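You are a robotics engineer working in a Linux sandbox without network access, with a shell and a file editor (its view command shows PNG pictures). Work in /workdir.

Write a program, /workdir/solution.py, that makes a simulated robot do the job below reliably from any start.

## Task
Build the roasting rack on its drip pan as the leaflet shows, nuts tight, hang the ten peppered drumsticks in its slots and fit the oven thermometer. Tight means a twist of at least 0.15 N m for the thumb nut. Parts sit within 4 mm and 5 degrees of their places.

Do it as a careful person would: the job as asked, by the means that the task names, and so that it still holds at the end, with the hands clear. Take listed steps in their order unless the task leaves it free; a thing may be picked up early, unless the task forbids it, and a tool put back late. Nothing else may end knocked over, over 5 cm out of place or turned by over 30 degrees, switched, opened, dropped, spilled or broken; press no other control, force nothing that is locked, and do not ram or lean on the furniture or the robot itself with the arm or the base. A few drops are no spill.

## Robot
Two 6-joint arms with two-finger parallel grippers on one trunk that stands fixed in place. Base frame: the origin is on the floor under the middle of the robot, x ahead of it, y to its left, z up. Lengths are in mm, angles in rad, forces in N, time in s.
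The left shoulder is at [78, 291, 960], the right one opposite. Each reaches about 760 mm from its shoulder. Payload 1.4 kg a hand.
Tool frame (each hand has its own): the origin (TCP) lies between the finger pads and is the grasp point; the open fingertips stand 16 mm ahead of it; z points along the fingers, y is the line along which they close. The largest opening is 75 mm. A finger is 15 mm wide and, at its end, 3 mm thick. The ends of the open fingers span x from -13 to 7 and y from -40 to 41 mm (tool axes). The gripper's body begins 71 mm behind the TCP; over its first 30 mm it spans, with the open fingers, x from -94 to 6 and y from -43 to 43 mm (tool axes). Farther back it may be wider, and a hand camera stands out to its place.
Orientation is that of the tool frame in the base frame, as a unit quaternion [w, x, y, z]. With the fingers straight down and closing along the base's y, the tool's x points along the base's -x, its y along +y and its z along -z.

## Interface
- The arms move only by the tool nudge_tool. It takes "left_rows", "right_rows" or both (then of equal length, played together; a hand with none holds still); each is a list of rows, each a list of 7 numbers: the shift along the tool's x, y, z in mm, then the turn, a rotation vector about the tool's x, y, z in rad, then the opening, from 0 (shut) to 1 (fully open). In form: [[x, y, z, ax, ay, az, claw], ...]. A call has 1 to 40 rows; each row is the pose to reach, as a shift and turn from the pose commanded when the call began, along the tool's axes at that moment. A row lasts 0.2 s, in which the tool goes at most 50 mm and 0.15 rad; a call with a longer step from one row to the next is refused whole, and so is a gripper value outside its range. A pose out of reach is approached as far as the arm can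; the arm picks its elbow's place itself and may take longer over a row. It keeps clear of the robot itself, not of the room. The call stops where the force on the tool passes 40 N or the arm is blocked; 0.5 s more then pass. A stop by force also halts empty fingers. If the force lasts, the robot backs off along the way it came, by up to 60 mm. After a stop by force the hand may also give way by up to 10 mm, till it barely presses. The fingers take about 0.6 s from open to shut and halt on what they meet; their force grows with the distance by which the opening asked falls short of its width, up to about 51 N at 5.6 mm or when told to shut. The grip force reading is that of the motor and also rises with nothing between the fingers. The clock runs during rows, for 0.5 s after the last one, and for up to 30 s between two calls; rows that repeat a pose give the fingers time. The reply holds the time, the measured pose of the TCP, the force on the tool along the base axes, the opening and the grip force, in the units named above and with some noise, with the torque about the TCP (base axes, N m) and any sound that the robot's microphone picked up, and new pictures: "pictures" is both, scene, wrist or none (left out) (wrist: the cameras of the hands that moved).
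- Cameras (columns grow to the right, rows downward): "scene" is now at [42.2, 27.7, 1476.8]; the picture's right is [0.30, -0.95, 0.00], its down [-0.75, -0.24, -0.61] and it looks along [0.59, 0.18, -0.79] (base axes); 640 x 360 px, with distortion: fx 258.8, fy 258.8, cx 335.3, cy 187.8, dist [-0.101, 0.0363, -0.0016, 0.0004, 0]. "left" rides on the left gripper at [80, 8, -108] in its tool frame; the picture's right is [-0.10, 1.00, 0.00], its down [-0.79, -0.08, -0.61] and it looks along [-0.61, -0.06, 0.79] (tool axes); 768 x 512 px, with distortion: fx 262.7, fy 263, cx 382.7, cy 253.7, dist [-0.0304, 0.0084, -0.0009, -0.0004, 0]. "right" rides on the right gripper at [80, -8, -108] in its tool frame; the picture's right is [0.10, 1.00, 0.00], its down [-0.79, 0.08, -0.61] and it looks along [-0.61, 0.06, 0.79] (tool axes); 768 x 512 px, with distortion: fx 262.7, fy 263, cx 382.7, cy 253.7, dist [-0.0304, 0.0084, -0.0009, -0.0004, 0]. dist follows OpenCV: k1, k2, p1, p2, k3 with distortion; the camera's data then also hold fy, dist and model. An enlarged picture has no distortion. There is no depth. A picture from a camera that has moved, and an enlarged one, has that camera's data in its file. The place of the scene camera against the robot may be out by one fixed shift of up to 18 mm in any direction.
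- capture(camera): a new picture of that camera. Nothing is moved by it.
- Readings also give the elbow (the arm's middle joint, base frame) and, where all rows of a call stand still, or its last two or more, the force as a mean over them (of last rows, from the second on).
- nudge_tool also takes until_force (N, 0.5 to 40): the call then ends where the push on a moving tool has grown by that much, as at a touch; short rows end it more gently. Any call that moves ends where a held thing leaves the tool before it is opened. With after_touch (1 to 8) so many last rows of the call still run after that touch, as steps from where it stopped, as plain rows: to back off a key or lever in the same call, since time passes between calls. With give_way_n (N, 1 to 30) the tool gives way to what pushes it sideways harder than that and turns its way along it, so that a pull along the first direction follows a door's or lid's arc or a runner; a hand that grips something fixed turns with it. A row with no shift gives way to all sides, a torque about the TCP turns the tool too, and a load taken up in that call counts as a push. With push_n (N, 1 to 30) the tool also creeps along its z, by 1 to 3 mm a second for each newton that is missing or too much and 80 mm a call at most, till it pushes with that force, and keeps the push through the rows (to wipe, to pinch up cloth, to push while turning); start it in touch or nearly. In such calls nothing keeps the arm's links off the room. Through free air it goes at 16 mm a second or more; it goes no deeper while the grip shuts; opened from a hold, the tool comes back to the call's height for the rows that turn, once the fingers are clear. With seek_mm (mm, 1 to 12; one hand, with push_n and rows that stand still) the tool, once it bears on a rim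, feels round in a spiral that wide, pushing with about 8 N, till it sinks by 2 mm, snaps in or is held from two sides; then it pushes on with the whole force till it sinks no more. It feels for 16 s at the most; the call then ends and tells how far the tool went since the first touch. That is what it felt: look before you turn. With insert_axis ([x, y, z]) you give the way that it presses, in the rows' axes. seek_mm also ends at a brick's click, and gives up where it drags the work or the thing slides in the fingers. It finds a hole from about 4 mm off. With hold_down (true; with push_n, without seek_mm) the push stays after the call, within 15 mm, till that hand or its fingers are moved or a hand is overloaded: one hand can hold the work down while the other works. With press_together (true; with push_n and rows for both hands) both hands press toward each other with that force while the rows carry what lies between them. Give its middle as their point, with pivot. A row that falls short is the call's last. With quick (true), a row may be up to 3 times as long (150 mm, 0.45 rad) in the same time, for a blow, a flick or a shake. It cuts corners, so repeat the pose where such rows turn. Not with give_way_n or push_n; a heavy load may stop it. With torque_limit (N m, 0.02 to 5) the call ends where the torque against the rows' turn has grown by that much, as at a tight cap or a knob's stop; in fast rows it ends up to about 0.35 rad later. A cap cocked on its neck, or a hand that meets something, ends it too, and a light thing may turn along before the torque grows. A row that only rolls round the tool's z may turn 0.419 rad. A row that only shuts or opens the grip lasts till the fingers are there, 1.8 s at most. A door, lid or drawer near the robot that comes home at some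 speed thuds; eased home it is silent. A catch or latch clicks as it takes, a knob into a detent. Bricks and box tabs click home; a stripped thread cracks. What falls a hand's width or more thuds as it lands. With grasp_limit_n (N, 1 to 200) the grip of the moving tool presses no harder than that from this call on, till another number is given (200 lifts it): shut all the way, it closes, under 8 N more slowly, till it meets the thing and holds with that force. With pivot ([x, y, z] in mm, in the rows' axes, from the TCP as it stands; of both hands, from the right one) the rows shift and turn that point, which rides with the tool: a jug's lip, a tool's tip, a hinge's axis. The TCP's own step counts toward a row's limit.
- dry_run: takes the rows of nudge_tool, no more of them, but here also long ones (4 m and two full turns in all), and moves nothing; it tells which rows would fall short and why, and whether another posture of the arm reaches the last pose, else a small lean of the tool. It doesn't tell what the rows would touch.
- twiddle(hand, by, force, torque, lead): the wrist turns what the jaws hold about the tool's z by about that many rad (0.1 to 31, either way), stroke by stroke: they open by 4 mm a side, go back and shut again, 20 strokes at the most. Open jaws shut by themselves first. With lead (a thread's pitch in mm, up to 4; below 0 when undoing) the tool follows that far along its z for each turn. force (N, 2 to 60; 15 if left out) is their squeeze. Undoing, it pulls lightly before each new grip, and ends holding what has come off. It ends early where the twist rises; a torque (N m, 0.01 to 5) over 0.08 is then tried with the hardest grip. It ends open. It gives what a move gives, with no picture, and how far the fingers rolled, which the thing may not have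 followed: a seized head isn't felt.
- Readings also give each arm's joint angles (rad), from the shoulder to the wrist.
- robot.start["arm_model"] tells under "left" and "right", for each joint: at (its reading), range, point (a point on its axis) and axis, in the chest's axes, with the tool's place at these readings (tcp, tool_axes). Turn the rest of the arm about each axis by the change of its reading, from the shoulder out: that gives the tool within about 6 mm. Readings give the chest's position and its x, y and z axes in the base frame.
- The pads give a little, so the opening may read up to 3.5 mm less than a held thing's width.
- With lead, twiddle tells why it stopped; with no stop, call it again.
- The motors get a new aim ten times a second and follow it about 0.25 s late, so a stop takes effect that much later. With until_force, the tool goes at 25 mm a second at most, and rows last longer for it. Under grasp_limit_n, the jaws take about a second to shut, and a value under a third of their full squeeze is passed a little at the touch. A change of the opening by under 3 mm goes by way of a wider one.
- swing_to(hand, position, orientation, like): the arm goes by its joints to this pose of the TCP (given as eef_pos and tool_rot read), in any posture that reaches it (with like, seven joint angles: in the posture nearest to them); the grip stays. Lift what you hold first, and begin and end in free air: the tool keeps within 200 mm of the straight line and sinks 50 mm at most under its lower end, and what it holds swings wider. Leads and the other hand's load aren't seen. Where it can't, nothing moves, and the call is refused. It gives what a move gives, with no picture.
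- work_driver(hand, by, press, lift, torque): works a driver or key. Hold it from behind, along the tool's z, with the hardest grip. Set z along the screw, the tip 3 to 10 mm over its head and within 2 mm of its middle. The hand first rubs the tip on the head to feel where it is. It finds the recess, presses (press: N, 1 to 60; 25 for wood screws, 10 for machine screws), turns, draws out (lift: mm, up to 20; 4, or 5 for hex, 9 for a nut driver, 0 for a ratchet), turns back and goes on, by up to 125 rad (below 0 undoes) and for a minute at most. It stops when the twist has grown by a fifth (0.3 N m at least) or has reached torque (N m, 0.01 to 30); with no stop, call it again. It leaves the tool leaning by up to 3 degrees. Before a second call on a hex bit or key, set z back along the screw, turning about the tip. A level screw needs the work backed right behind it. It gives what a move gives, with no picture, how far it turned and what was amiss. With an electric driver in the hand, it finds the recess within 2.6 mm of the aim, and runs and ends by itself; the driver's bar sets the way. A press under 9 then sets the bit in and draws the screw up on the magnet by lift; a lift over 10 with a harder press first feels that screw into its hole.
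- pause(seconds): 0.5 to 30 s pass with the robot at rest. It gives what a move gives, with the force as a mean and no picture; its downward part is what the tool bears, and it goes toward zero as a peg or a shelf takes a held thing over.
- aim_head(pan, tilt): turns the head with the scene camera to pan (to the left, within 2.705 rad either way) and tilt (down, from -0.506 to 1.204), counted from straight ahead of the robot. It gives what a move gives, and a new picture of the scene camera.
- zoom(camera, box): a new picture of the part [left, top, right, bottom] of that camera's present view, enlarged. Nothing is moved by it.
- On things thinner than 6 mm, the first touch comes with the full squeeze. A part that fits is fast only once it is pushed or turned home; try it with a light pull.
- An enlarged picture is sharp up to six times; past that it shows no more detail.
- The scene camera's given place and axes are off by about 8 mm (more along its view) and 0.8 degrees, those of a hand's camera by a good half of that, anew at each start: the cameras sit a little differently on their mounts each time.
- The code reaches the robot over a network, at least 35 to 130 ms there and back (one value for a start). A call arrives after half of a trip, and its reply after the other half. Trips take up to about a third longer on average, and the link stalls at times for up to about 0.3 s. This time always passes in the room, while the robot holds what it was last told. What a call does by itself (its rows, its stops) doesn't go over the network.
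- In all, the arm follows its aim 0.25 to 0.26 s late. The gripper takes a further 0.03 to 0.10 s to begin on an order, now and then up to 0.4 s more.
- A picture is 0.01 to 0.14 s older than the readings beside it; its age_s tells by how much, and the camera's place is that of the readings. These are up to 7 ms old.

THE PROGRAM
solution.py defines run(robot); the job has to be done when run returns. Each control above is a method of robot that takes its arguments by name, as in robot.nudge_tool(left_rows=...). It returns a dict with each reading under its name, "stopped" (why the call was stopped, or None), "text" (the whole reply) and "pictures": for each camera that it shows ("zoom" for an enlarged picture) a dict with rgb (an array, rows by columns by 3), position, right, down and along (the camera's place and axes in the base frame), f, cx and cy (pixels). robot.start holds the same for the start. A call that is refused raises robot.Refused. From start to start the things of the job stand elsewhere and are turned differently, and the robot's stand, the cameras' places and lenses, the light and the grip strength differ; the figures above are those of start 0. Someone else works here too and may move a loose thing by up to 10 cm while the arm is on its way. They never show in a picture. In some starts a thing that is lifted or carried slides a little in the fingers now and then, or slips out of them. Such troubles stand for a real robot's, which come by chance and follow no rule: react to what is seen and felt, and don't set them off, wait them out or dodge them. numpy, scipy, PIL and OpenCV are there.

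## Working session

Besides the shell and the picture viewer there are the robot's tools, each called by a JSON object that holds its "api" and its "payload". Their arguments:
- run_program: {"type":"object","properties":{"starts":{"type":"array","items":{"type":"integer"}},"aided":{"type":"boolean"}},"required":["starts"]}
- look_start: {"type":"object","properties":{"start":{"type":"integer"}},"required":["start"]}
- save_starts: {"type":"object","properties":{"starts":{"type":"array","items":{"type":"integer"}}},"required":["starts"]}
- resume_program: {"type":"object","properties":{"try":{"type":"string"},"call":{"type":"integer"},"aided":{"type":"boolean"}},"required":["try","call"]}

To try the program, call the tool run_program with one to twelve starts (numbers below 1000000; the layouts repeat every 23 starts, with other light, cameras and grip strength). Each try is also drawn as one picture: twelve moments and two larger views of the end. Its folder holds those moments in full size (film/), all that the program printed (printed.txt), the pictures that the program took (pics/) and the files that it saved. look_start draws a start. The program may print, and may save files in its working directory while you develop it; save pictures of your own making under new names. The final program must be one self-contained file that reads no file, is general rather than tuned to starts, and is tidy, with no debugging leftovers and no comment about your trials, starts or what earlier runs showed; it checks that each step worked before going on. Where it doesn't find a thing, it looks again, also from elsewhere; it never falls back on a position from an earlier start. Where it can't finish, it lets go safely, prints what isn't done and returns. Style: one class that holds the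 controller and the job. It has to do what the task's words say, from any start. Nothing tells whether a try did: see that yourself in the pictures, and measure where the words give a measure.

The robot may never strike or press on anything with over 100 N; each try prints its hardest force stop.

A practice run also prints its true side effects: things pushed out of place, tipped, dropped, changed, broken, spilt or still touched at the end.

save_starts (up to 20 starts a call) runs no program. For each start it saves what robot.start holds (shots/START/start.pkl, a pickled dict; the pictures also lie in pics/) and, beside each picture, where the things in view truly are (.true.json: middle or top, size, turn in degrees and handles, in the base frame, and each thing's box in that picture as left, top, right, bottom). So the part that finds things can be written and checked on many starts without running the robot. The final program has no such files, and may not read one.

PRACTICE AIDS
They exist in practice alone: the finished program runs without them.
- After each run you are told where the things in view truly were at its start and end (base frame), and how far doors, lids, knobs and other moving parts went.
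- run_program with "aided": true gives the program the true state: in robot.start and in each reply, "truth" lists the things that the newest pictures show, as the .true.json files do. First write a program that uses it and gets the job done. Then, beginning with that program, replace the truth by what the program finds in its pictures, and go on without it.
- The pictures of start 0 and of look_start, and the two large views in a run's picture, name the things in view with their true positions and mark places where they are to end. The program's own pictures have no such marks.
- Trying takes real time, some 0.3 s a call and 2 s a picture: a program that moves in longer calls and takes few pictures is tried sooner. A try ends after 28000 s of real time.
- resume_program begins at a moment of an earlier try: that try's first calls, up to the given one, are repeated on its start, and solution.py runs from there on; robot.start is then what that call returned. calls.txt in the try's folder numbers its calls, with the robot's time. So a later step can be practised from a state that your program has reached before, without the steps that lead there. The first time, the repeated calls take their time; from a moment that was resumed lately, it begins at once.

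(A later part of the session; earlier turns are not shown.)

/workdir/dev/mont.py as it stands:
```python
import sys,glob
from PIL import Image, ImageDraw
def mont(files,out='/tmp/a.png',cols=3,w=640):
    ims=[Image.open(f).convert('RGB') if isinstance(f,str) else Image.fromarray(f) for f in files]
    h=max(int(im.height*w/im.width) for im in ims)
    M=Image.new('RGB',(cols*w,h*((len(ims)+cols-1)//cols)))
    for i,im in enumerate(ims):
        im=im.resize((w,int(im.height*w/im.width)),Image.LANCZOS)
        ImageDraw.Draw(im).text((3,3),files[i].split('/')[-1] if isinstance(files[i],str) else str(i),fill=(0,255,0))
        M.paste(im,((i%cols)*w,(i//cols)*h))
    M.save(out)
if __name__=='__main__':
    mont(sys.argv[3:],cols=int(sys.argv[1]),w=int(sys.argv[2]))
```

```bash
cd /workdir; cat dev/t31.py dev/load.py; grep -v settle runs/014_start39/log.txt | cut -c1-150 | awk '/^\[21[3-9] |^\[2[2-5][0-9] /'
```

```text
from load import *
run=sys.argv[1]; ims=[]
for a in sys.argv[3:]:
    if ':' in a: run,a=a.split(':')
    im=drawn(V(run,int(a))); k=min(640/im.shape[1],427/im.shape[0]); im=cv2.resize(im,None,fx=k,fy=k,interpolation=cv2.INTER_AREA)
    ims.append(cv2.copyMakeBorder(im,0,427,0,640,0)[:427,:640])
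c=int(sys.argv[2])
while len(ims)%c: ims.append(ims[0]*0)
cv2.imwrite('/tmp/a.png',np.vstack([np.hstack(ims[i:i+c]) for i in range(0,len(ims),c)])[...,::-1])
import glob,pickle,sys,json,time
sys.path.insert(0,'/workdir/dev')
from mont import mont
_src=''.join(open(f).read() for f in sorted(glob.glob('/workdir/src/[a-y]_*.py')))
exec(compile(_src,'src','exec'))
np.set_printoptions(precision=2,suppress=True,linewidth=170)
def truth0(s):
    return json.load(open(f'/workdir/shots/{s}/pics/000_scene.true.json'))['things']
def dots(view,X,k=1,col=(0,255,0),im=None,r=6):
    im=cv2.resize(view.image,None,fx=k,fy=k,interpolation=cv2.INTER_CUBIC) if im is None else im
    for u in (project(view,np.asarray(X)[:,:3])+0.5)*k-0.5:
        if np.abs(u).max()<5000: cv2.circle(im,(int(round(u[0]*8)),int(round(u[1]*8))),r,col,-1,cv2.LINE_AA,3)
    return im
class Fake:
    def __init__(s,start): s.start=start; s.next=None
    def __getattr__(s,n):
        if n.startswith('__'): raise AttributeError(n)
        return lambda **k:s.next
def V(run,n):
    d=pickle.load(open(glob.glob(f'/workdir/runs/{run}/v/{n:04d}.pkl')[0],'rb')); im=np.ascontiguousarray(cv2.imdecode(d['png'],1)[...,::-1])
    v=make_view(dict(rgb=im,f=d['focal'],cx=d['centre'][0],cy=d['centre'][1]),d['pose'],d.get('gains',1.0))
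    v.__dict__.update({k:d[k] for k in d if k in('cam','tag','tool','width','t','hold','parts','extra','gains')}); v.n=n
    if d['mask'] is not None: v.mask=cv2.imdecode(d['mask'],0)
    return v
def VS(run,tag=None):
    out=[]
    for f in sorted(glob.glob(f'/workdir/runs/{run}/v/*.pkl')):
        d=pickle.load(open(f,'rb'))
        if tag is None or tag in d['tag']: out.append((int(f[-8:-4]),d['cam'],d['tag'],round(d['focal'])))
    return out
def CP(run,name):
    import base64,zlib
    b=RackBuilder.__new__(RackBuilder); b.__dict__.update(pickle.loads(zlib.decompress(base64.b64decode(open(glob.glob(f'/workdir/runs/{run}/cp_{name}.txt')[0]).read()))))
    for p in getattr(b,'parts',[]): p.kind=globals()[p.kind.upper()]
    return b
def label(v,im=None):
    im=(v.image if im is None else im).copy(); cv2.putText(im,'%d %s'%(v.n,v.tag),(30,22),0,0.7,(0,255,0),2); return im
def outline_on(v,kind,pose,im,col=(0,255,0),k=1):
    return dots(v,edges_at(pose,kind.outline(placed(inverse(pose),[v.pose[:3,3]])[0],2.5)),k,col,im,r=6)
def drawn(v):
    im=v.image.copy()
    for name,p in v.parts: outline_on(v,globals()[name.upper()],p,im)
    if getattr(v,'hold',None): outline_on(v,globals()[v.hold[0].upper()],v.tool@v.hold[1],im,(0,255,255))
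    for name,p in getattr(v,'extra',[]): outline_on(v,globals()[name.upper()],p,im,(255,0,255))
    return label(v,im)
[213 350s]   picked True right [  27.5 -335.8  925.1] F [-0.6  0.1 -4.4] w 11.2
[215 355s]   look right 160 0.80 [-0.6 -4.2 -1. ] [-1.3 -0.2 -0.1]
[216 355s]   hold 58 0.77 [-0.4  0.3  0.3] [-0.  -0.6  0.2] w 11.2 tilt 1.0
[222 362s]   lower 1.9 [-141.1   47.4  781. ] F [2.  3.9 6.4]
[223 369s]   stir [-140.6   48.5  781.2] F [5.1 5.7 3.4]
[225 371s]   look right 169 0.82 [-0.   0.1  0.2] [-0.  -0.1  0. ]
[226 371s]   hold 62 0.83 [ 2.1 -0.2 -0.6] [0.1 0.8 0.1] w 11.2 tilt 0.7
[231 378s]   lower 2.1 [-142.1   45.6  781.2] F [5.1 3.6 7.6]
[232 385s]   stir [-141.9   46.3  781. ] F [-5.4 -3.4  2.7]
[234 386s]   look right 146 0.74 [ 0.3 -0.8 -0.5] [-0.2 -0.  -0.2]
[235 386s]   hold 65 0.87 [ 2.7 -0.2 -0.9] [ 0.   1.1 -0.2] w 11.2 tilt 1.3
[241 394s]   lower 1.3 [-140.6   46.7  780.4] F [-2.5 -2.7  5.2]
[242 401s]   stir [-139.6   50.   780.9] F [ 1.5  1.  -0.7]
[244 402s]   look right 148 0.78 [-0.4 -0.  -0.2] [-0.1  0.   0.1]
[245 402s]   hold 63 0.84 [ 0.8  0.  -0.4] [-0.   0.2 -0. ] w 11.2 tilt 0.2
[248 407s]   lower 1.4 [-143.5   45.2  780.5] F [ 0.2 -1.2  5.5]
[249 414s]   stir [-139.8   47.8  780.5] F [-7.7 -4.4  0.5]
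[251 415s]   look right 155 0.82 [ 0.  -0.2 -0.1] [-0.1 -0.  -0. ]
[252 415s]   hold 60 0.80 [-1.2 -0.   0.3] [ 0.  -0.5  0. ] w 11.2 tilt 0.8
[254 419s]   lower 1.5 [-143.6   44.9  780.6] F [5.1 4.4 8.2]
[255 426s]   stir [-140.3   49.4  781.1] F [-3.4 -6.   0.7]
[256 428s] RECOVER <run_path>.Trouble: a leg does not go into its place ['insist', 'fit', 'fit', 'push_in', 'mate']
[258 432s]   look right 197 0.78 [1.8 1.3 1.6] [ 0.9 -0.5  0.2]
[259 432s]   hold 86 0.91 [-4.3 -0.1  1.6] [ 0.4 -1.7  1. ] w 11.2 tilt 2.9
```

```bash
cd /workdir; grep -v ' look ' runs/014_start39/log.txt | cut -c1-180 | grep -v settle | awk '/^\[280 /{f=1} f' | head -90
```

```text
[280 465s]   hold 63 0.84 [-0.9  0.5  0.5] [-0.1 -0.7  0.3] w 11.2 tilt 0.8
[286 473s]   lower -3.5 [-144.7   44.3  775.6] F [3.7 2.3 2.7]
[287 475s]   lower 1.5 [-145.4   44.1  755.5] F [3.  2.7 7. ]
[292 479s]   fitted leg right 50 0.76 [-144.7   44.9  755.5] off [-1.7 -0.1  1.5] [-0.1  0.  -0.1] TRUE [([-143.0, 45.0, 837.0], 0.0, 0)]
[292 479s] STEP leg (np.float64(-143.0), np.float64(-45.0), 754.0)
[292 479s] PICK right leg [ -35.  -400.2  897.8] t0 y46 at 115.0 d6 h0 l19 r0 -> [-143.  -45.  754.] t0 h0 l20 r0
[295 485s]   close True [ -35.  -399.9  897.7] t0 y93
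[300 492s]   picked True right [ -37.4 -400.4  925.7] F [-0.3 -0.1 -3.7] w 10.8
[303 496s]   hold 54 0.59 [ 15.7   0.4 -11.2] [0.5 8.8 1.5] w 10.8 tilt 8.1
[311 506s]   hold 57 0.61 [-0.3 -2.7  0.2] [ 0.6 -0.3 -1.3] w 11.0 tilt 3.8
[319 514s]   hold 59 0.64 [-8.1 -1.6  1.9] [ 0.4 -8.2 -1.4] w 11.0 tilt 8.6
[327 524s]   hold 63 0.71 [ 5.5  0.3 11. ] [-0.2  0.1 -0. ] w 11.0 tilt 3.0
[335 533s]   hold 78 0.83 [11.7  0.3 25.4] [-0.2  1.8  0.4] w 11.0 tilt 4.3
[341 542s] RECOVER <run_path>.Trouble: a leg does not go into its place ['insist', 'fit', 'fit', 'push_in', 'mate']
[344 545s]   hold 63 0.84 [-0.1  1.4  0.2] [-0.5  0.1  0.2] w 10.8 tilt 3.8
[350 553s]   lower -15.3 [ -35.5 -399.8  759.5] F [ 2.8 -0.4  1.8]
[351 555s]   lower -1.5 [ -21.8 -401.6  748.3] F [ 1.2 -1.8  8.4]
[355 562s] STEP leg (np.float64(-143.0), np.float64(-45.0), 754.0)
[355 562s] PICK right leg [ -35.  -399.9  897.7] t0 y93 at 115.0 d6 h0 l20 r0 -> [-143.  -45.  754.] t0 h0 l20 r0
[358 566s]   close True [ -21.9 -398.9  897.6] t1 y6
[358 566s]   picked False right [ -43.2 -397.   913.4] F [-5.8  1.1 -1.7] w 27.8
[358 566s] PICK right leg [ -21.9 -398.9  897.6] t1 y6 at 115.0 d6 h-1 l18 r0 -> [-143.  -45.  754.] t0 h0 l20 r0
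[361 568s]   close True [ -22.6 -398.7  898. ] t1 y8
[369 579s]   picked True right [ -21.2 -398.5  930.1] F [-1.  -0.8 -4. ] w 11.0
[372 583s]   hold 59 0.79 [ 5.7  0.4 -1.2] [-0.1  2.2  0.4] w 11.0 tilt 1.9
[378 591s]   lower 1.0 [-143.6  -42.8  780.1] F [-1.1  0.   5.7]
[379 598s]   stir [-140.2  -40.8  773.1] F [-3.4 -1.6 -0.9]
[380 600s]   lower 0.5 [-140.5  -39.2  754.5] F [-0.6  0.8  6.9]
[385 604s]   fitted leg right 67 0.86 [-134.5  -41.5  755.8] off [8.5 3.5 1.8] [-0.  -3.9 -0.3] TRUE [([-143.0, -40.0, 837.0], -90.0, 0)]
[389 610s]   fitted leg scene 69 0.90 [-130.6  -44.2  752.3] off [12.4  0.8 -1.7] [-0.7 -5.  -4.9] TRUE [([-144.0, -40.0, 837.0], -91.0, 0)]
[389 610s] RECOVER <run_path>.Trouble: a leg sits 9.4 mm off its place ['insist', 'fit', 'fit', 'push_in', 'confirm']
[389 610s] STEP leg (np.float64(-143.0), np.float64(-45.0), 754.0)
[389 610s] PICK right leg [-144.6  -41.3  903.4] t4 y179 at 115.0 d6 h0 l13 r0 -> [-143.  -45.  754.] t0 h0 l9 r0
[392 618s]   close True [-144.5  -41.4  903.3] t4 y177
[400 628s]   picked True right [-144.9  -42.4  931.4] F [ 0.  -1.7 -3.8] w 11.2
[403 630s]   hold 59 0.79 [6.6 1.3 0.5] [-0.5  2.3  0.4] w 11.2 tilt 2.1
[406 634s]   lower -3.1 [-138.7  -43.1  776. ] F [1.  1.6 2.3]
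[407 637s]   lower -0.3 [-140.8  -41.   753.7] F [1.6 0.9 4.3]
[412 640s]   fitted leg right 62 0.79 [-140.   -41.4  753.6] off [ 3.   3.6 -0.4] [-0.1 -1.3 -0.4] TRUE [([-143.0, -40.0, 837.0], -91.0, 0)]
[416 648s]   fitted leg scene 63 0.81 [-143.7  -42.3  752.2] off [-0.7  2.7 -1.8] [-0.  -0.  -0.3] TRUE [([-143.0, -40.0, 837.0], -91.0, 0)]
[416 648s] RECOVER <run_path>.Trouble: a leg sits 3.3 mm off its place ['insist', 'fit', 'fit', 'push_in', 'confirm']
[416 648s] STEP leg (np.float64(-143.0), np.float64(-45.0), 754.0)
[416 648s] PICK right leg [-143.7  -42.3  900.2] t0 y129 at 115.0 d6 h0 l10 r0 -> [-143.  -45.  754.] t0 h0 l9 r0
[419 654s]   close True [-147.4  -41.3  905.7] t4 y-180
[423 661s]   picked True right [-145.7  -43.9  931.9] F [-0.5  0.3 -2.8] w 11.2
[426 662s]   hold 56 0.75 [8.1 0.4 2.7] [-0.3  4.  -0.8] w 11.2 tilt 3.8
[432 670s]   lower -2.8 [-142.   -42.2  776.3] F [-0.1  1.1  2.3]
[433 676s]   stir [-143.   -41.7  773.6] F [-1.8  0.9 -1.6]
[434 679s]   lower -0.1 [-143.6  -40.6  753.9] F [-2.5 -2.   4. ]
[439 682s]   fitted leg right 62 0.79 [-139.3  -41.1  754.3] off [3.7 3.9 0.3] [-0.1 -1.9 -1. ] TRUE [([-143.0, -40.0, 837.0], -91.0, 0)]
[443 690s]   fitted leg scene 64 0.82 [-143.7  -42.   752.1] off [-0.7  3.  -1.9] [ 0.  -0.  -0.3] TRUE [([-143.0, -40.0, 837.0], -91.0, 0)]
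[443 690s] RECOVER <run_path>.Trouble: a leg sits 3.6 mm off its place ['insist', 'fit', 'fit', 'push_in', 'confirm']
[443 690s] STEP leg (np.float64(-143.0), np.float64(-45.0), 754.0)
[443 690s] PICK right leg [-143.7  -42.1  900.1] t0 y-112 at 115.0 d6 h0 l10 r0 -> [-143.  -45.  754.] t0 h0 l9 r0
[446 696s]   close True [-143.2  -40.8  901. ] t0 y129
[454 707s]   picked True right [-143.8  -41.4  928.8] F [-1.  -0.4 -3.6] w 11.2
[457 708s]   hold 62 0.83 [ 0.8 -0.8  0.2] [ 0.4 -0.1 -0.1] w 11.2 tilt 0.5
[463 716s]   lower -3.6 [-142.3  -41.9  775.5] F [0.4 0.8 1.9]
[464 718s]   lower -1.0 [-143.2  -40.7  753. ] F [2.4 0.3 5.6]
[469 722s]   fitted leg right 62 0.79 [-144.7  -41.6  754.2] off [-1.7  3.4  0.2] [-0.2  0.3  0.1] TRUE [([-143.0, -40.0, 837.0], -91.0, 0)]
[473 728s]   fitted leg scene 64 0.82 [-143.6  -42.1  752.3] off [-0.6  2.9 -1.7] [ 0.  -0.  -0.3] TRUE [([-143.0, -40.0, 837.0], -91.0, 0)]
[473 728s] RECOVER <run_path>.Trouble: a leg sits 3.4 mm off its place ['insist', 'fit', 'fit', 'push_in', 'confirm']
[473 728s] Traceback (most recent call last):
  File "solution.py", line 2037, in run
    try: experiment(s)
         ~~~~~~~~~~^^^
  File "solution.py", line 2056, in experiment
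    s.insist(s.get_ready); s.steps(STEPS[:5]); s.checkpoint('plate')
                           ~~~~~~~^^^^^^^^^^^
  File "solution.py", line 2034, in steps
    if not s.done(kind,place): s.insist(s.fit,kind,place)
                               ~~~~~~~~^^^^^^^^^^^^^^^^^^
  File "solution.py", line 1884, in insist
    return step(*arguments)
  File "solution.py", line 1978, in fit
    s.tag=kind.name; s.say('STEP',kind.name,place); RackBuilder.fit(s,kind,place)
                                                    ~~~~~~~~~~~~~~~^^^^^^^^^^^^^^
  File "solution.py", line 1866, in fit
    self.push_in(kind, shifted(goal, THREAD_LENGTH * UP) if kind is NUT else goal)
    ~~~~~~~~~~~~^^^^^^^^^^^^^^^^^^^^^^^^^^^^^^^^^^^^^^^^^^^^^^^^^^^^^^^^^^^^^^^^^^
  File "solution.py", line 1802, in push_in
    self.confirm(self.let_go(hand, goal, fitted=True), goal, hand)
    ~~~~~~~~~~~~^^^^^^^^^^^^^^^^^^^^^^^^^^^^^^^^^^^^^^^^^^^^^^^^^^
  File "solution.py", line 1401, in confirm
    raise Trouble("a %s sits %.1f mm off its place" % (kind.name, miss(fit)))
<run_path>.Trouble: a leg sits 3.4 mm off its place

[473 728s] END real 1520 cpu 72
```

```bash
cd /workdir/dev; python t31.py 014_start39 3 215 216 226 245 302 303 311 327 335
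```

```text
(no output)
```

View /tmp/a.png

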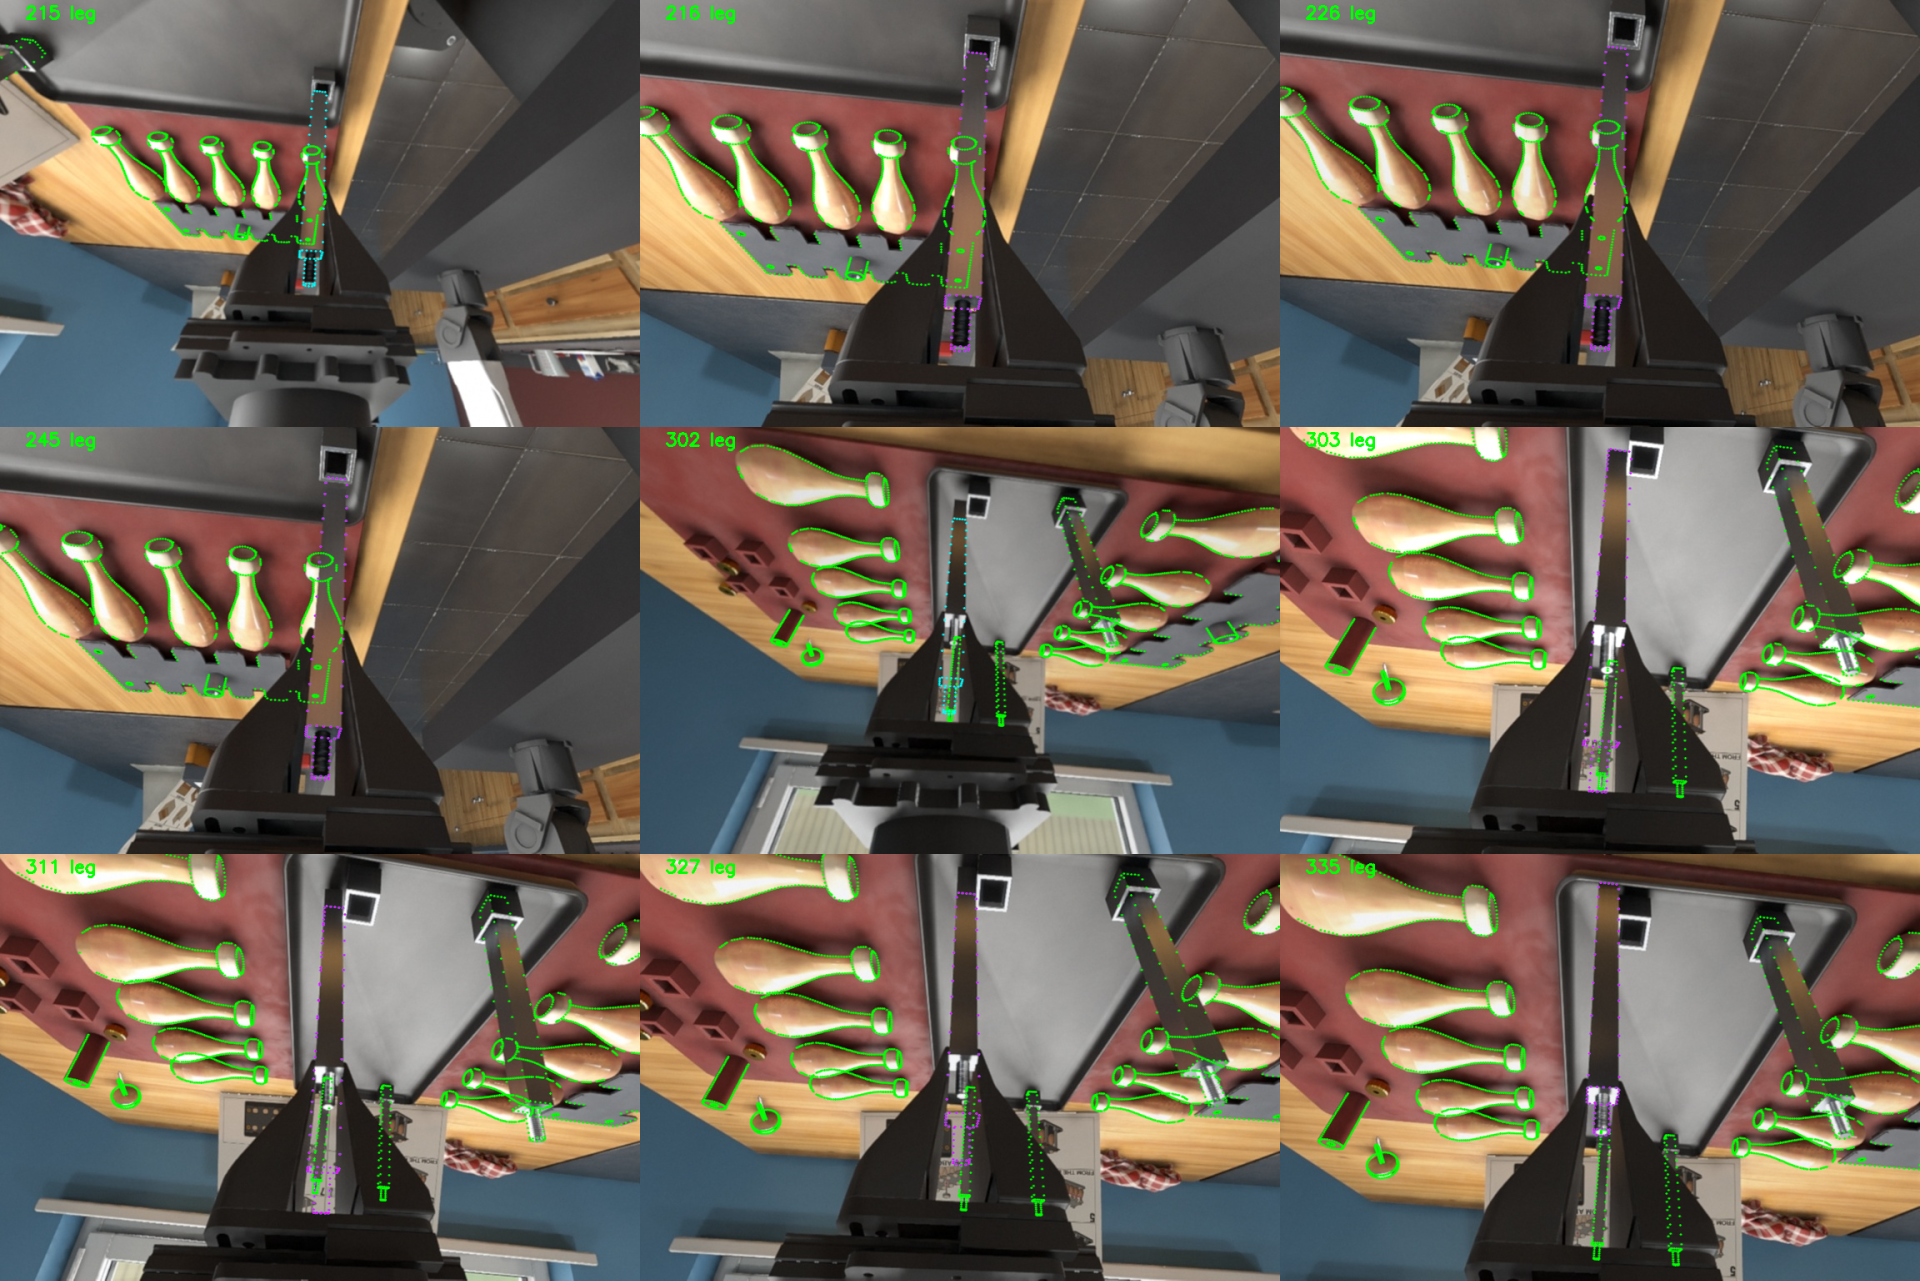

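```bash
cd /workdir; grep -l seek runs/*/solution.py | head -3; for s in 37; do head -1 runs/014_start$s/log.txt; cut -c1-170 runs/014_start$s/log.txt | awk '/STEP/{f=1} f' | grep -v ' look ' | head -64; done
```

```text
[0 0s] layout 14
[44 87s] STEP leg (np.float64(143.0), np.float64(45.0), 754.0)
[44 87s] PICK right leg [  29.2 -335.2  897.8] t0 y74 at 115.0 d6 h0 l19 r0 -> [-143.  -45.  754.] t0 h90 l20 r0
[47 92s]   close True [  28.9 -335.   898.3] t0 y85
[51 99s]   picked True right [  28.9 -336.2  928.8] F [-0.8 -0.6 -3.1] w 11.2
[54 104s]   hold 67 0.89 [-0.1  1.  -0. ] [-0.3 -0.4  0.4] w 11.2 tilt 0.5
[57 108s]   settle right 2 0.76
[58 110s]   lower 2.2 [-140.4  -42.4  781.3] F [2.1 0.1 9.1]
[59 116s]   stir [-139.8  -42.7  781.1] F [-2.7 -3.3  3.6]
[62 118s]   hold 64 0.85 [-0.9 -0.2  0.1] [ 0.1 -0.5 -0. ] w 11.2 tilt 1.0
[67 124s]   settle right 4 0.72
[68 126s]   lower 2.6 [-141.7  -43.5  781.7] F [-0.5 -0.3  6.4]
[69 133s]   stir [-142.2  -42.1  781.6] F [-1.7 -1.6  6.1]
[72 134s]   hold 64 0.85 [-0.  -0.2 -0. ] [ 0.1 -0.1  0. ] w 11.2 tilt 0.7
[77 140s]   settle right 4 1.24
[78 142s]   lower 2.4 [-142.8  -44.2  781.5] F [1.  0.2 6.1]
[79 149s]   stir [-141.8  -42.9  782.3] F [-0.7 -1.2  0.6]
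[82 150s]   hold 64 0.85 [ 1.9 -0.2 -0.5] [0.1 0.8 0.1] w 11.2 tilt 0.9
[87 156s]   settle right 4 0.65
[88 158s]   lower 2.5 [-141.4  -43.1  781.6] F [2.2 0.3 7.5]
[89 165s]   stir [-140.3  -42.6  782.1] F [2.6 1.4 3.7]
[92 166s]   hold 65 0.87 [-1.7  0.   0.5] [ 0.  -0.7  0.1] w 11.2 tilt 1.0
[94 170s]   lower 2.9 [-142.2  -43.4  782. ] F [3.7 1.2 9.3]
[95 177s]   stir [-141.1  -41.6  782.1] F [3.5 1.3 4.9]
[96 178s] RECOVER <run_path>.Trouble: a leg does not go into its place ['insist', 'fit', 'fit', 'push_in', 'bring', 'mate']
[99 183s]   hold 59 0.79 [ 1.2 -0.1 -0.4] [ 0.   0.5 -0.1] w 11.2 tilt 0.5
[101 187s]   lower -5.1 [  29.6 -336.2  770.3] F [1.  0.1 1.2]
[102 189s]   lower -0.1 [  29.4 -335.9  750.2] F [ 3.6 -0.7  7.5]
[107 198s] STEP leg (np.float64(143.0), np.float64(45.0), 754.0)
[107 198s] PICK right leg [ -35.7 -335.3  897.8] t0 y114 at 115.0 d6 h0 l20 r0 -> [-143.  -45.  754.] t0 h90 l20 r0
[110 202s]   close True [ -36.1 -334.9  898.4] t0 y148
[114 209s]   picked True right [ -38.4 -333.2  926.7] F [ 2.4 -1.6 -3.1] w 11.2
[117 214s]   hold 67 0.89 [ 1.3  0.7 -0.8] [-0.2 -0.2  0.3] w 11.2 tilt 0.5
[122 220s]   settle right 4 1.29
[123 221s]   lower 2.0 [-142.2  -45.8  781.1] F [0.3 0.8 8.4]
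[124 228s]   stir [-142.2  -43.4  781.3] F [-1.9 -0.7  4.6]
[127 230s]   hold 65 0.87 [-0.2 -0.1 -0.1] [ 0.1 -0.2  0.2] w 11.2 tilt 0.6
[130 234s]   lower 2.4 [-141.7  -43.9  781.5] F [ 1.2 -0.3  6.9]
[131 241s]   stir [-140.4  -44.5  782. ] F [4.9 5.2 3.9]
[134 243s]   hold 59 0.79 [ 1.4 -0.1 -0.4] [0.1 0.6 0.1] w 11.2 tilt 0.9
[136 246s]   lower 2.1 [-143.8  -43.8  781.2] F [-2.  -1.4  5. ]
[137 253s]   stir [-138.   -41.2  781.3] F [-1.5 -1.2  4.6]
[140 255s]   hold 64 0.85 [ 1.6 -0.2 -0.6] [0.1 0.6 0.1] w 11.2 tilt 0.7
[145 261s]   settle right 4 3.25
[146 262s]   lower 2.1 [-140.5  -44.   781.2] F [ 4.6  1.3 10.2]
[147 269s]   stir [-140.6  -43.4  781.1] F [-4.  -1.8  4.8]
[150 271s]   hold 80 0.85 [-2.6  0.2  0.6] [ 0.  -1.2  0.3] w 11.2 tilt 1.3
[155 277s]   settle right 4 1.28
[156 279s]   lower 2.5 [-142.2  -40.8  781.6] F [0.9 2.  7.9]
[157 286s]   stir [-137.9  -36.9  782.3] F [1.1 1.5 2.9]
[158 287s] RECOVER <run_path>.Trouble: a leg does not go into its place ['insist', 'fit', 'fit', 'push_in', 'bring', 'mate']
[161 292s]   hold 87 0.93 [-0.1 -0.1  0.1] [ 0.  -0.1 -0.1] w 11.2 tilt 0.6
[163 295s]   lower -5.1 [ -36.6 -336.4  770.4] F [-0.3 -1.   1.2]
[164 298s]   lower 0.6 [ -35.8 -336.7  751. ] F [0.3 0.5 8.3]
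[169 306s] STEP leg (np.float64(143.0), np.float64(45.0), 754.0)
[169 306s] PICK right leg [ -36.1 -334.9  898.4] t0 y148 at 115.0 d6 h0 l20 r0 -> [-143.  -45.  754.] t0 h90 l20 r0
[172 310s]   close True [ -36.2 -335.3  899.1] t0 y141
[176 317s]   picked True right [ -38.4 -334.1  926.3] F [ 0.2  0.1 -3.7] w 11.0
[179 321s]   hold 61 0.81 [ 1.  -0.   0.2] [ 0.  -0.2  0.1] w 11.0 tilt 0.7
[184 328s]   settle right 4 0.58
[185 329s]   lower 2.2 [-141.   -43.7  781.3] F [ 1.2 -0.4  7.3]
[186 336s]   stir [-140.7  -43.3  781.3] F [-0.3 -0.7  3.5]
[189 338s]   hold 65 0.87 [ 2.5  0.  -1. ] [-0.   0.9 -0.1] w 11.0 tilt 0.9
[194 344s]   settle right 4 1.84
[195 345s]   lower 2.3 [-141.9  -45.4  781.4] F [3.  0.5 9.1]
```

```bash
cd /workdir; for s in 30; do head -1 runs/014_start$s/log.txt; cut -c1-170 runs/014_start$s/log.txt | awk '/STEP leg .np.float64.-143.0., np.float64.-45/{f=1} f' | grep -v ' look ' | head -40; done
```

```text
[0 0s] layout 7
[270 466s] STEP leg (np.float64(-143.0), np.float64(-45.0), 754.0)
[270 466s] RECOVER <run_path>.Trouble: no leg is within reach ['insist', 'fit', 'fit', 'push_in', 'bring', 'next_move', 'clearing_move']
[271 474s] STEP leg (np.float64(-143.0), np.float64(-45.0), 754.0)
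[271 474s] RECOVER <run_path>.Trouble: no leg is within reach ['insist', 'fit', 'fit', 'push_in', 'bring', 'next_move', 'clearing_move']
[271 474s] STEP leg (np.float64(-143.0), np.float64(-45.0), 754.0)
[271 474s] RECOVER <run_path>.Trouble: no leg is within reach ['insist', 'fit', 'fit', 'push_in', 'bring', 'next_move', 'clearing_move']
[271 474s] STEP leg (np.float64(-143.0), np.float64(-45.0), 754.0)
[271 474s] RECOVER <run_path>.Trouble: no leg is within reach ['insist', 'fit', 'fit', 'push_in', 'bring', 'next_move', 'clearing_move']
[271 474s] STEP leg (np.float64(-143.0), np.float64(-45.0), 754.0)
[271 474s] RECOVER <run_path>.Trouble: no leg is within reach ['insist', 'fit', 'fit', 'push_in', 'bring', 'next_move', 'clearing_move']
[271 474s] Traceback (most recent call last):
  File "solution.py", line 2037, in run
    try: experiment(s)
         ~~~~~~~~~~^^^
  File "solution.py", line 2056, in experiment
    s.insist(s.get_ready); s.steps(STEPS[:5]); s.checkpoint('plate')
                           ~~~~~~~^^^^^^^^^^^
  File "solution.py", line 2034, in steps
    if not s.done(kind,place): s.insist(s.fit,kind,place)
                               ~~~~~~~~^^^^^^^^^^^^^^^^^^
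  File "solution.py", line 1884, in insist
    return step(*arguments)
  File "solution.py", line 1978, in fit
    s.tag=kind.name; s.say('STEP',kind.name,place); RackBuilder.fit(s,kind,place)
                                                    ~~~~~~~~~~~~~~~^^^^^^^^^^^^^^
  File "solution.py", line 1866, in fit
    self.push_in(kind, shifted(goal, THREAD_LENGTH * UP) if kind is NUT else goal)
    ~~~~~~~~~~~~^^^^^^^^^^^^^^^^^^^^^^^^^^^^^^^^^^^^^^^^^^^^^^^^^^^^^^^^^^^^^^^^^^
  File "solution.py", line 1800, in push_in
    hand, tool = self.bring(kind, goal)
                 ~~~~~~~~~~^^^^^^^^^^^^
  File "solution.py", line 1660, in bring
    move = self.next_move(kind, goal)
  File "solution.py", line 1495, in next_move
    return self.clearing_move(parts)
           ~~~~~~~~~~~~~~~~~~^^^^^^^
  File "solution.py", line 1509, in clearing_move
    raise Trouble("no %s is within reach" % blocked[0].kind.name)
<run_path>.Trouble: no leg is within reach
```

```bash
cd /workdir; cut -c1-150 runs/014_start37/log.txt | awk '/^\[195 /{f=1} f' | grep -v -e ' look ' -e settle | head -64 | tail -52;  echo; cut -c1-150 runs/014_start30/log.txt | awk '/STEP/{f=1} f' | grep -v -e ' look ' -e settle| head -90
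```

```text
[221 399s]   hold 60 0.80 [ 2.9 -0.3 -1. ] [ 0.1  1.1 -0.1] w 11.0 tilt 0.9
[227 407s]   lower -3.4 [ -36.7 -335.8  772.7] F [-1.  -0.3  4. ]
[228 409s]   lower 19.9 [ -21.4 -336.1  771. ] F [-0.7 -0.4 16.4]
[229 414s]   stir [ -10.  -335.7  771.2] F [ 0.9  0.  10.9]
[230 416s]   lower 19.7 [  -9.4 -336.5  770.7] F [-5.3  2.4 13.1]
[233 418s]   hold 59 0.73 [ 20.    0.2 -12.4] [ 0.3 12.1  0.5] w 11.0 tilt 11.5
[237 426s]   lower -2.3 [ -35.9 -335.7  773.9] F [-0.9  0.2  5.8]
[238 433s]   stir [ -31.1 -337.6  773.5] F [3.2 0.4 1.1]
[241 435s]   hold 62 0.68 [-2.6 -0.2  2. ] [ 0.  -1.4  0.1] w 11.0 tilt 1.7
[243 438s]   lower -3.1 [ -34.7 -337.4  773.1] F [-0.5 -2.   4. ]
[244 440s]   lower 20.1 [  -8.3 -337.3  771.1] F [-2.8  1.7 13. ]
[245 445s]   stir [   2.9 -336.4  770.8] F [3.8 1.3 7.5]
[246 448s]   lower 19.1 [   3.  -337.8  770.2] F [-2.3  1.7  9.7]
[249 451s]   hold 41 0.82 [ 27.6  -0.3 -30.1] [-0.6 22.1 -1. ] w 11.0 tilt 21.5
[255 462s]   lower -0.5 [ -29.4 -337.2  775.6] F [-0.3 -0.5  4. ]
[256 469s]   stir [ -28.4 -337.5  774.3] F [-0.6  0.6  1.2]
[259 471s]   hold 46 0.81 [-1.6  0.   2.1] [ 0.1 -1.  -0.1] w 11.0 tilt 1.2
[265 479s]   lower -1.3 [ -31.1 -336.3  774.9] F [-2.4 -0.9  3.7]
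[266 486s]   stir [ -28.4 -334.8  774.9] F [-5.4  0.   2.1]
[270 489s]   hold 74 0.91 [-3.1  0.   2.7] [ 1.7 -0.4  1.3] w 11.0 tilt 0.9
[275 496s]   lower -1.4 [ -30.8 -336.5  774.7] F [-1.3 -1.2  4. ]
[276 503s]   stir [ -29.5 -336.8  774.2] F [ 1.1 -1.6  0. ]
[279 505s]   hold 63 0.78 [-0.4 -0.1  0.5] [-0.1 -0.4 -0.1] w 11.0 tilt 0.9
[283 511s]   lower -2.0 [ -32.8 -336.8  774.2] F [0.3 1.8 2.7]
[284 518s]   stir [ -29.1 -337.   774.3] F [ 4.6 -1.9 -1.3]
[287 520s]   hold 57 0.70 [ 0.1  0.  -0.1] [0.  0.1 0. ] w 11.0 tilt 0.6
[293 528s]   lower -1.9 [ -31.1 -336.8  774.2] F [-1.2 -0.6  3.6]
[294 534s]   stir [ -31.  -337.4  774.2] F [ 4.  -0.7 -0.4]
[297 536s]   hold 65 0.80 [ 0.  -0.  -0.1] [0.  0.1 0. ] w 11.0 tilt 0.6
[300 542s]   lower -1.7 [ -31.8 -335.8  774.5] F [-1.8  0.7  4.2]
[301 548s]   stir [ -26.8 -335.3  774.5] F [ 4.   0.2 -0.6]
[304 550s]   hold 55 0.68 [ 0.   0.1 -0. ] [-0.1 -0.  -0.1] w 11.0 tilt 0.6
[307 555s]   lower -1.9 [ -31.7 -336.6  774.3] F [-0.4 -1.5  4.3]
[308 562s]   stir [ -30.2 -336.6  774.2] F [ 1.1 -1.2 -1.3]
[312 570s] STEP leg (np.float64(143.0), np.float64(45.0), 754.0)
[323 571s] stock leg [ -35.8 -400.3  897.8] t0 y132 [  28.9 -400.2  897.8] t0 y-86 [  28.9 -335.   898.3] t0 y85 [ -65.3 -345.8  755.8] t90 y-4
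[323 571s] PICK right leg [  28.9 -335.   898.3] t0 y85 at 115.0 d6 h0 l19 r0 -> [-143.  -45.  754.] t0 h90 l20 r0
[326 578s]   close True [  29.6 -335.3  898.5] t0 y105
[330 585s]   picked True right [  28.  -335.8  925.8] F [-1.3 -0.4 -5.3] w 11.2
[333 590s]   hold 60 0.80 [ 0.3  0.8 -0.1] [-0.3 -0.4  0.4] w 11.2 tilt 0.3
[336 594s]   lower 2.0 [-141.1  -42.3  781.1] F [1.5 2.2 8.4]
[337 601s]   stir [-141.   -42.3  780.8] F [-4.9 -3.4  4.1]
[340 603s]   hold 65 0.87 [ 2.6 -0.2 -1. ] [ 0.1  0.9 -0.1] w 11.2 tilt 0.9
[343 607s]   lower 2.2 [-142.3  -44.1  781.3] F [2.9 1.7 8.2]
[344 614s]   stir [-142.   -42.9  781.4] F [-2.6 -2.5  4.2]
[347 616s]   hold 65 0.87 [ 1.9 -0.1 -0.6] [ 0.   0.8 -0.1] w 11.2 tilt 0.6
[349 619s]   lower 2.2 [-142.9  -44.7  781.3] F [-1.  -0.5  5.8]
[350 626s]   stir [-142.6  -43.   781.8] F [4.3 2.2 4.1]
[353 628s]   hold 81 0.86 [-4.5  0.1  0.8] [ 0.2 -2.3  0.9] w 11.2 tilt 2.4
[356 633s]   lower 3.0 [-142.   -44.2  782.1] F [0.4 1.9 8.2]
[357 640s]   stir [-142.   -42.7  782. ] F [-2.3 -3.5  5.2]
[360 641s]   hold 78 0.83 [ 0.2 -0.   0.3] [-0.   0.3 -0.2] w 11.2 tilt 0.6

[42 94s] STEP leg (np.float64(143.0), np.float64(45.0), 754.0)
[42 94s] PICK left leg [ -34.6 -334.9  897.8] t0 y89 at 115.0 d6 h-91 l40 r0 -> [143.  45. 754.] t0 h0 l40 r0
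[45 101s]   close True [ -34.2 -333.7  898.7] t0 y47
[53 113s]   picked True left [ -36.3 -326.4  915. ] F [-1.9  3.9 -2.7] w 11.2
[56 118s]   hold 56 0.70 [-0.3  0.9 -0.6] [0.  0.2 0.6] w 11.2 tilt 0.3
[62 127s]   lower -4.1 [141.6  45.4 775. ] F [-0.1 -1.   2.3]
[63 129s]   lower 0.8 [141.6  45.  754.8] F [ 1.7 -2.3  5.6]
[68 133s]   fitted leg left 53 0.68 [142.6  45.2 753.9] off [-0.4  0.2 -0.1] [ 0.  -0.  -0.3] TRUE [([143.0, 45.0, 837.0], 0.0, 0)]
[68 133s] STEP leg (np.float64(143.0), np.float64(-45.0), 754.0)
[68 133s] PICK right leg [  30.5 -399.9  897.8] t0 y67 at 115.0 d6 h0 l19 r0 -> [-143.  -45.  754.] t0 h90 l20 r0
[72 144s]   close True [  31.1 -399.9  898. ] t0 y85
[79 154s]   picked True right [  30.4 -400.8  925.6] F [-0.7  0.7 -3.9] w 11.2
[82 160s]   hold 66 0.78 [ 1.2 -0.2  0.2] [ 0.   0.  -0.9] w 11.2 tilt 1.0
[90 168s]   hold 78 0.83 [ 1.7  0.  -0.8] [-0.3  0.6 -0.5] w 11.2 tilt 0.3
[92 172s]   lower 1.1 [-141.8  -44.8  780.2] F [-0.9 -1.4  6.6]
[93 179s]   stir [-140.6  -42.6  780. ] F [-2.3 -3.9  3. ]
[96 181s]   hold 79 0.84 [ 2.5  0.  -0.9] [-0.2  1.  -0.3] w 11.2 tilt 0.7
[101 188s]   lower 1.1 [-144.7  -45.1  780.2] F [2.1 3.5 6.6]
[102 196s]   stir [-141.2  -40.4  780.5] F [2.  3.2 0.4]
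[105 197s]   hold 76 0.81 [ 1.7 -0.1 -0.7] [-0.1  0.7 -0.3] w 11.2 tilt 0.8
[109 203s]   lower 1.2 [-144.   -43.8  780.3] F [2.3 3.1 5.8]
[110 210s]   stir [-142.1  -38.5  780.3] F [3.9 6.9 2. ]
[113 212s]   hold 75 0.80 [ 0.6 -0.  -0.3] [-0.   0.2 -0.1] w 11.2 tilt 0.3
[116 218s]   lower 1.4 [-141.7  -45.   780.5] F [ 0.3 -0.5  4.6]
[117 225s]   stir [-139.7  -35.5  774.8] F [-4.8 -5.6 -2.3]
[118 227s]   lower 0.6 [-137.2  -33.6  754.6] F [0.6 1.2 4.9]
[121 231s] PICK left leg [-143.  -45.  902.] t0 y0 at 115.0 d6 h-90 l29 r0 -> [143. -45. 754.] t0 h0 l29 r0
[125 244s]   close True [-135.4  -32.7  897.3] t2 y-100
[125 244s]   picked False left [-144.6  -30.1  921.4] F [ 2.6 -0.2  1.4] w 27.3
[125 244s] PICK left leg [-135.4  -32.7  897.3] t2 y-100 at 115.0 d6 h-91 l28 r0 -> [143. -45. 754.] t0 h0 l29 r0
[128 246s]   close True [-138.3  -32.   895.3] t3 y-1
[132 252s] RECOVER <run_path>.Trouble: the fingers shut to 0.0 mm on a leg ['insist', 'fit', 'fit', 'push_in', 'bring', 'pick_up', 'pick_up']
[135 260s] STEP leg (np.float64(143.0), np.float64(-45.0), 754.0)
[135 260s] PICK left leg [-138.3  -32.   895.3] t3 y-1 at 115.0 d6 h-91 l30 r-3 -> [143. -45. 754.] t0 h0 l29 r0
[138 266s] RECOVER <run_path>.Trouble: a leg is no longer where it was ['insist', 'fit', 'fit', 'push_in', 'bring', 'pick_up', 'pick_up', 'close_look'
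[139 273s] STEP leg (np.float64(143.0), np.float64(-45.0), 754.0)
[150 274s] stock leg [  30.4 -334.7  897.8] t0 y71 [ -34.2 -400.1  897.7] t1 y111 [-116.7 -174.1  755.8] t90 y-112
[150 274s] PICK right leg [ -34.2 -400.1  897.7] t1 y111 at 115.0 d6 h0 l20 r0 -> [-143.  -45.  754.] t0 h90 l20 r0
[153 283s]   close True [ -34.5 -399.8  898.7] t0 y135
[157 290s]   picked True right [ -35.8 -399.9  928. ] F [-1.1 -1.  -4. ] w 11.2
[160 294s]   hold 72 0.86 [ 0.9  0.8 -0.5] [-0.4 -0.1 -0.2] w 11.2 tilt 0.2
[166 302s]   lower 0.9 [-142.1  -44.2  780. ] F [1.2 4.1 6.3]
[167 309s]   stir [-142.  -40.  780.] F [1.9 3.8 1.7]
[170 311s]   hold 73 0.81 [-0.1 -0.2 -0.2] [-0.1 -0.2 -0.6] w 11.2 tilt 0.4
[176 319s]   lower -4.5 [-145.5  -45.8  774.6] F [0.8 0.6 1.3]
[177 322s]   lower 0.8 [-145.2  -44.9  754.8] F [1.9 2.1 5.7]
[180 326s] PICK left leg [-143.  -45.  902.] t0 y0 at 115.0 d6 h-90 l29 r0 -> [143. -45. 754.] t0 h0 l29 r0
[184 338s]   close True [-143.3  -44.2  901.6] t0 y162
[192 350s]   picked True left [-143.   -39.6  929. ] F [ 2.  -1.  -2.1] w 11.2
[195 353s]   hold 82 0.87 [ 5.6  0.1 13.9] [ 0.1 -0.7  0.2] w 11.2 tilt 0.6
[201 361s]   lower -5.5 [143.2 -46.1 773.6] F [ 3.4 -0.1  2.7]
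[202 364s]   lower 0.3 [142.8 -47.1 754.3] F [-2.4  1.5  4.4]
[207 368s]   fitted leg left 52 0.79 [142.9 -45.2 754.4] off [-0.1 -0.2  0.4] [-0.3 -0.   0.2] TRUE [([143.0, -45.0, 837.0], 90.0, 0)]
[207 368s] STEP leg (np.float64(-143.0), np.float64(45.0), 754.0)
[207 368s] PICK right leg [  30.4 -334.7  897.8] t0 y71 at 115.0 d6 h0 l29 r0 -> [-143.   45.  754.] t0 h90 l29 r0
[211 379s]   close True [  30.  -334.7  898.6] t0 y38
[217 388s]   picked True right [  29.2 -333.4  928.8] F [-0.5  0.7 -3.3] w 11.0
[220 392s]   hold 59 0.66 [15.6 -1.4 22.9] [ 0.1  0.1 -1.4] w 11.0 tilt 2.4
[228 400s]   hold 67 0.71 [ 0.1 -0.1  0.3] [-0.2 -0.3 -0.3] w 11.0 tilt 0.9
[234 409s]   lower -11.3 [-146.2   42.2  767.8] F [3.2 6.  2.6]
[235 411s]   lower 5.7 [-142.8   50.2  759.7] F [0.8 1.5 7.1]
[236 416s]   stir [-144.4   51.   759.3] F [-3.3 -9.2  2.9]
[237 418s]   lower 5.2 [-143.8   51.5  759.2] F [-0.3 -1.3  7.3]
[240 420s]   hold 77 0.82 [11.6  1.9 -0.3] [-0.8  2.9  0.3] w 10.8 tilt 3.1
[244 426s]   lower 1.0 [-142.3   48.7  780.1] F [ 5.3 11.2  3.9]
[245 433s]   stir [-142.9   48.4  779.4] F [-1.6 -2.3  1.4]
[248 435s]   hold 78 0.83 [-0.1 -0.1  0.2] [-0. -0. -0.] w 10.8 tilt 0.5
[254 443s]   lower 0.9 [-142.7   49.3  780. ] F [2.4 5.8 6.7]
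[255 450s]   stir [-143.    50.2  779.9] F [3.3 7.7 0.4]
[258 452s]   hold 75 0.80 [-1.2  0.1  0.6] [-0.2 -0.5 -0.2] w 11.0 tilt 0.6
[264 460s]   lower -3.6 [-145.6   44.3  775.5] F [3.3 4.7 3.4]
[265 462s]   lower 0.2 [-146.4   45.   754.2] F [2.4 5.2 7.9]
[270 466s]   fitted leg right 49 0.74 [-143.    45.   754.2] off [-0.  -0.   0.2] [-0.1 -0.1  0.1] TRUE [([-143.0, 46.0, 837.0], 0.0, 0)]
[270 466s] STEP leg (np.float64(-143.0), np.float64(-45.0), 754.0)
[270 466s] RECOVER <run_path>.Trouble: no leg is within reach ['insist', 'fit', 'fit', 'push_in', 'bring', 'next_move', 'clearing_move']
[271 474s] STEP leg (np.float64(-143.0), np.float64(-45.0), 754.0)
[271 474s] RECOVER <run_path>.Trouble: no leg is within reach ['insist', 'fit', 'fit', 'push_in', 'bring', 'next_move', 'clearing_move']
[271 474s] STEP leg (np.float64(-143.0), np.float64(-45.0), 754.0)
[271 474s] RECOVER <run_path>.Trouble: no leg is within reach ['insist', 'fit', 'fit', 'push_in', 'bring', 'next_move', 'clearing_move']
[271 474s] STEP leg (np.float64(-143.0), np.float64(-45.0), 754.0)
[271 474s] RECOVER <run_path>.Trouble: no leg is within reach ['insist', 'fit', 'fit', 'push_in', 'bring', 'next_move', 'clearing_move']
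[271 474s] STEP leg (np.float64(-143.0), np.float64(-45.0), 754.0)
[271 474s] RECOVER <run_path>.Trouble: no leg is within reach ['insist', 'fit', 'fit', 'push_in', 'bring', 'next_move', 'clearing_move']
[271 474s] Traceback (most recent call last):
  File "solution.py", line 2037, in run
    try: experiment(s)
         ~~~~~~~~~~^^^
  File "solution.py", line 2056, in experiment
    s.insist(s.get_ready); s.steps(STEPS[:5]); s.checkpoint('plate')
                           ~~~~~~~^^^^^^^^^^^
```

```bash
cd /workdir; for s in 23 24 26 28 29 30 32 34 35 37 39 41; do echo "== $s picks $(grep -c 'picked True' runs/014_start$s/log.txt)"; grep -e ' hold ' runs/014_start$s/log.txt | python3 -c "
import sys,re
for l in sys.stdin:
    v=[float(x) for x in re.findall(r'\[([^\]]*)\]',l)[1].split()]
    if abs(v[2])>3: print('   ',l.strip()[:110])
" | head -6; grep -e 'slipped' -e heard -e 'left the tool' runs/014_start$s/log.txt | cut -c1-130 | head -5; done
```

```text
== 23 picks 9
== 24 picks 8
== 26 picks 8
== 28 picks 9
    [135 243s]   hold 56 0.78 [-1.6  0.2  3.8] [ 0.3 -1.5  0.4] w 11.3 tilt 1.5
    [184 316s]   hold 74 0.80 [-4.8  0.8 -4.2] [-0.1 -2.9  0.3] w 11.0 tilt 2.7
    [243 400s]   hold 65 0.81 [-0.1  0.4  3.9] [ 0.9 -1.1  1. ] w 21.2 tilt 1.6
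    [299 512s]   hold 61 0.82 [-2.5  0.5  4.6] [ 1.9 -1.4  2.7] w 21.4 tilt 2.0
[553 1001s]   ! nudge_tool ['stopped in row 10 (left hand): the held thing left the tool; the commanded pose is now the measured o
== 29 picks 7
== 30 picks 5
    [195 353s]   hold 82 0.87 [ 5.6  0.1 13.9] [ 0.1 -0.7  0.2] w 11.2 tilt 0.6
    [220 392s]   hold 59 0.66 [15.6 -1.4 22.9] [ 0.1  0.1 -1.4] w 11.0 tilt 2.4
== 32 picks 8
    [98 188s]   hold 39 0.75 [ 2.9  0.5 -3.4] [-0.1  2.8  0.2] w 11.2 tilt 2.9
== 34 picks 6
    [94 176s]   hold 54 0.69 [ 0.8 -0.4  3.8] [-0.  -1.  -0.5] w 11.2 tilt 1.2
== 35 picks 6
[315 537s]   ! nudge_tool ['heard: thud']
== 37 picks 5
    [233 418s]   hold 59 0.73 [ 20.    0.2 -12.4] [ 0.3 12.1  0.5] w 11.0 tilt 11.5
    [249 451s]   hold 41 0.82 [ 27.6  -0.3 -30.1] [-0.6 22.1 -1. ] w 11.0 tilt 21.5
== 39 picks 11
    [90 165s]   hold 33 0.70 [21.4  0.1 14.1] [0.1 1.3 0.1] w 11.0 tilt 3.9
    [108 191s]   hold 33 0.67 [-11.4   0.4 -11.9] [-0.9  1.2 -0.4] w 11.0 tilt 1.3
    [128 218s]   hold 47 0.75 [ -1.1  -0.2 -10.4] [-1.8  3.8 -1.4] w 11.0 tilt 4.7
    [136 236s]   hold 57 0.93 [22.3 -0.   8.5] [ 0.2  2.1 -0.1] w 11.0 tilt 2.1
    [303 496s]   hold 54 0.59 [ 15.7   0.4 -11.2] [0.5 8.8 1.5] w 10.8 tilt 8.1
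    [327 524s]   hold 63 0.71 [ 5.5  0.3 11. ] [-0.2  0.1 -0. ] w 11.0 tilt 3.0
== 41 picks 0
```

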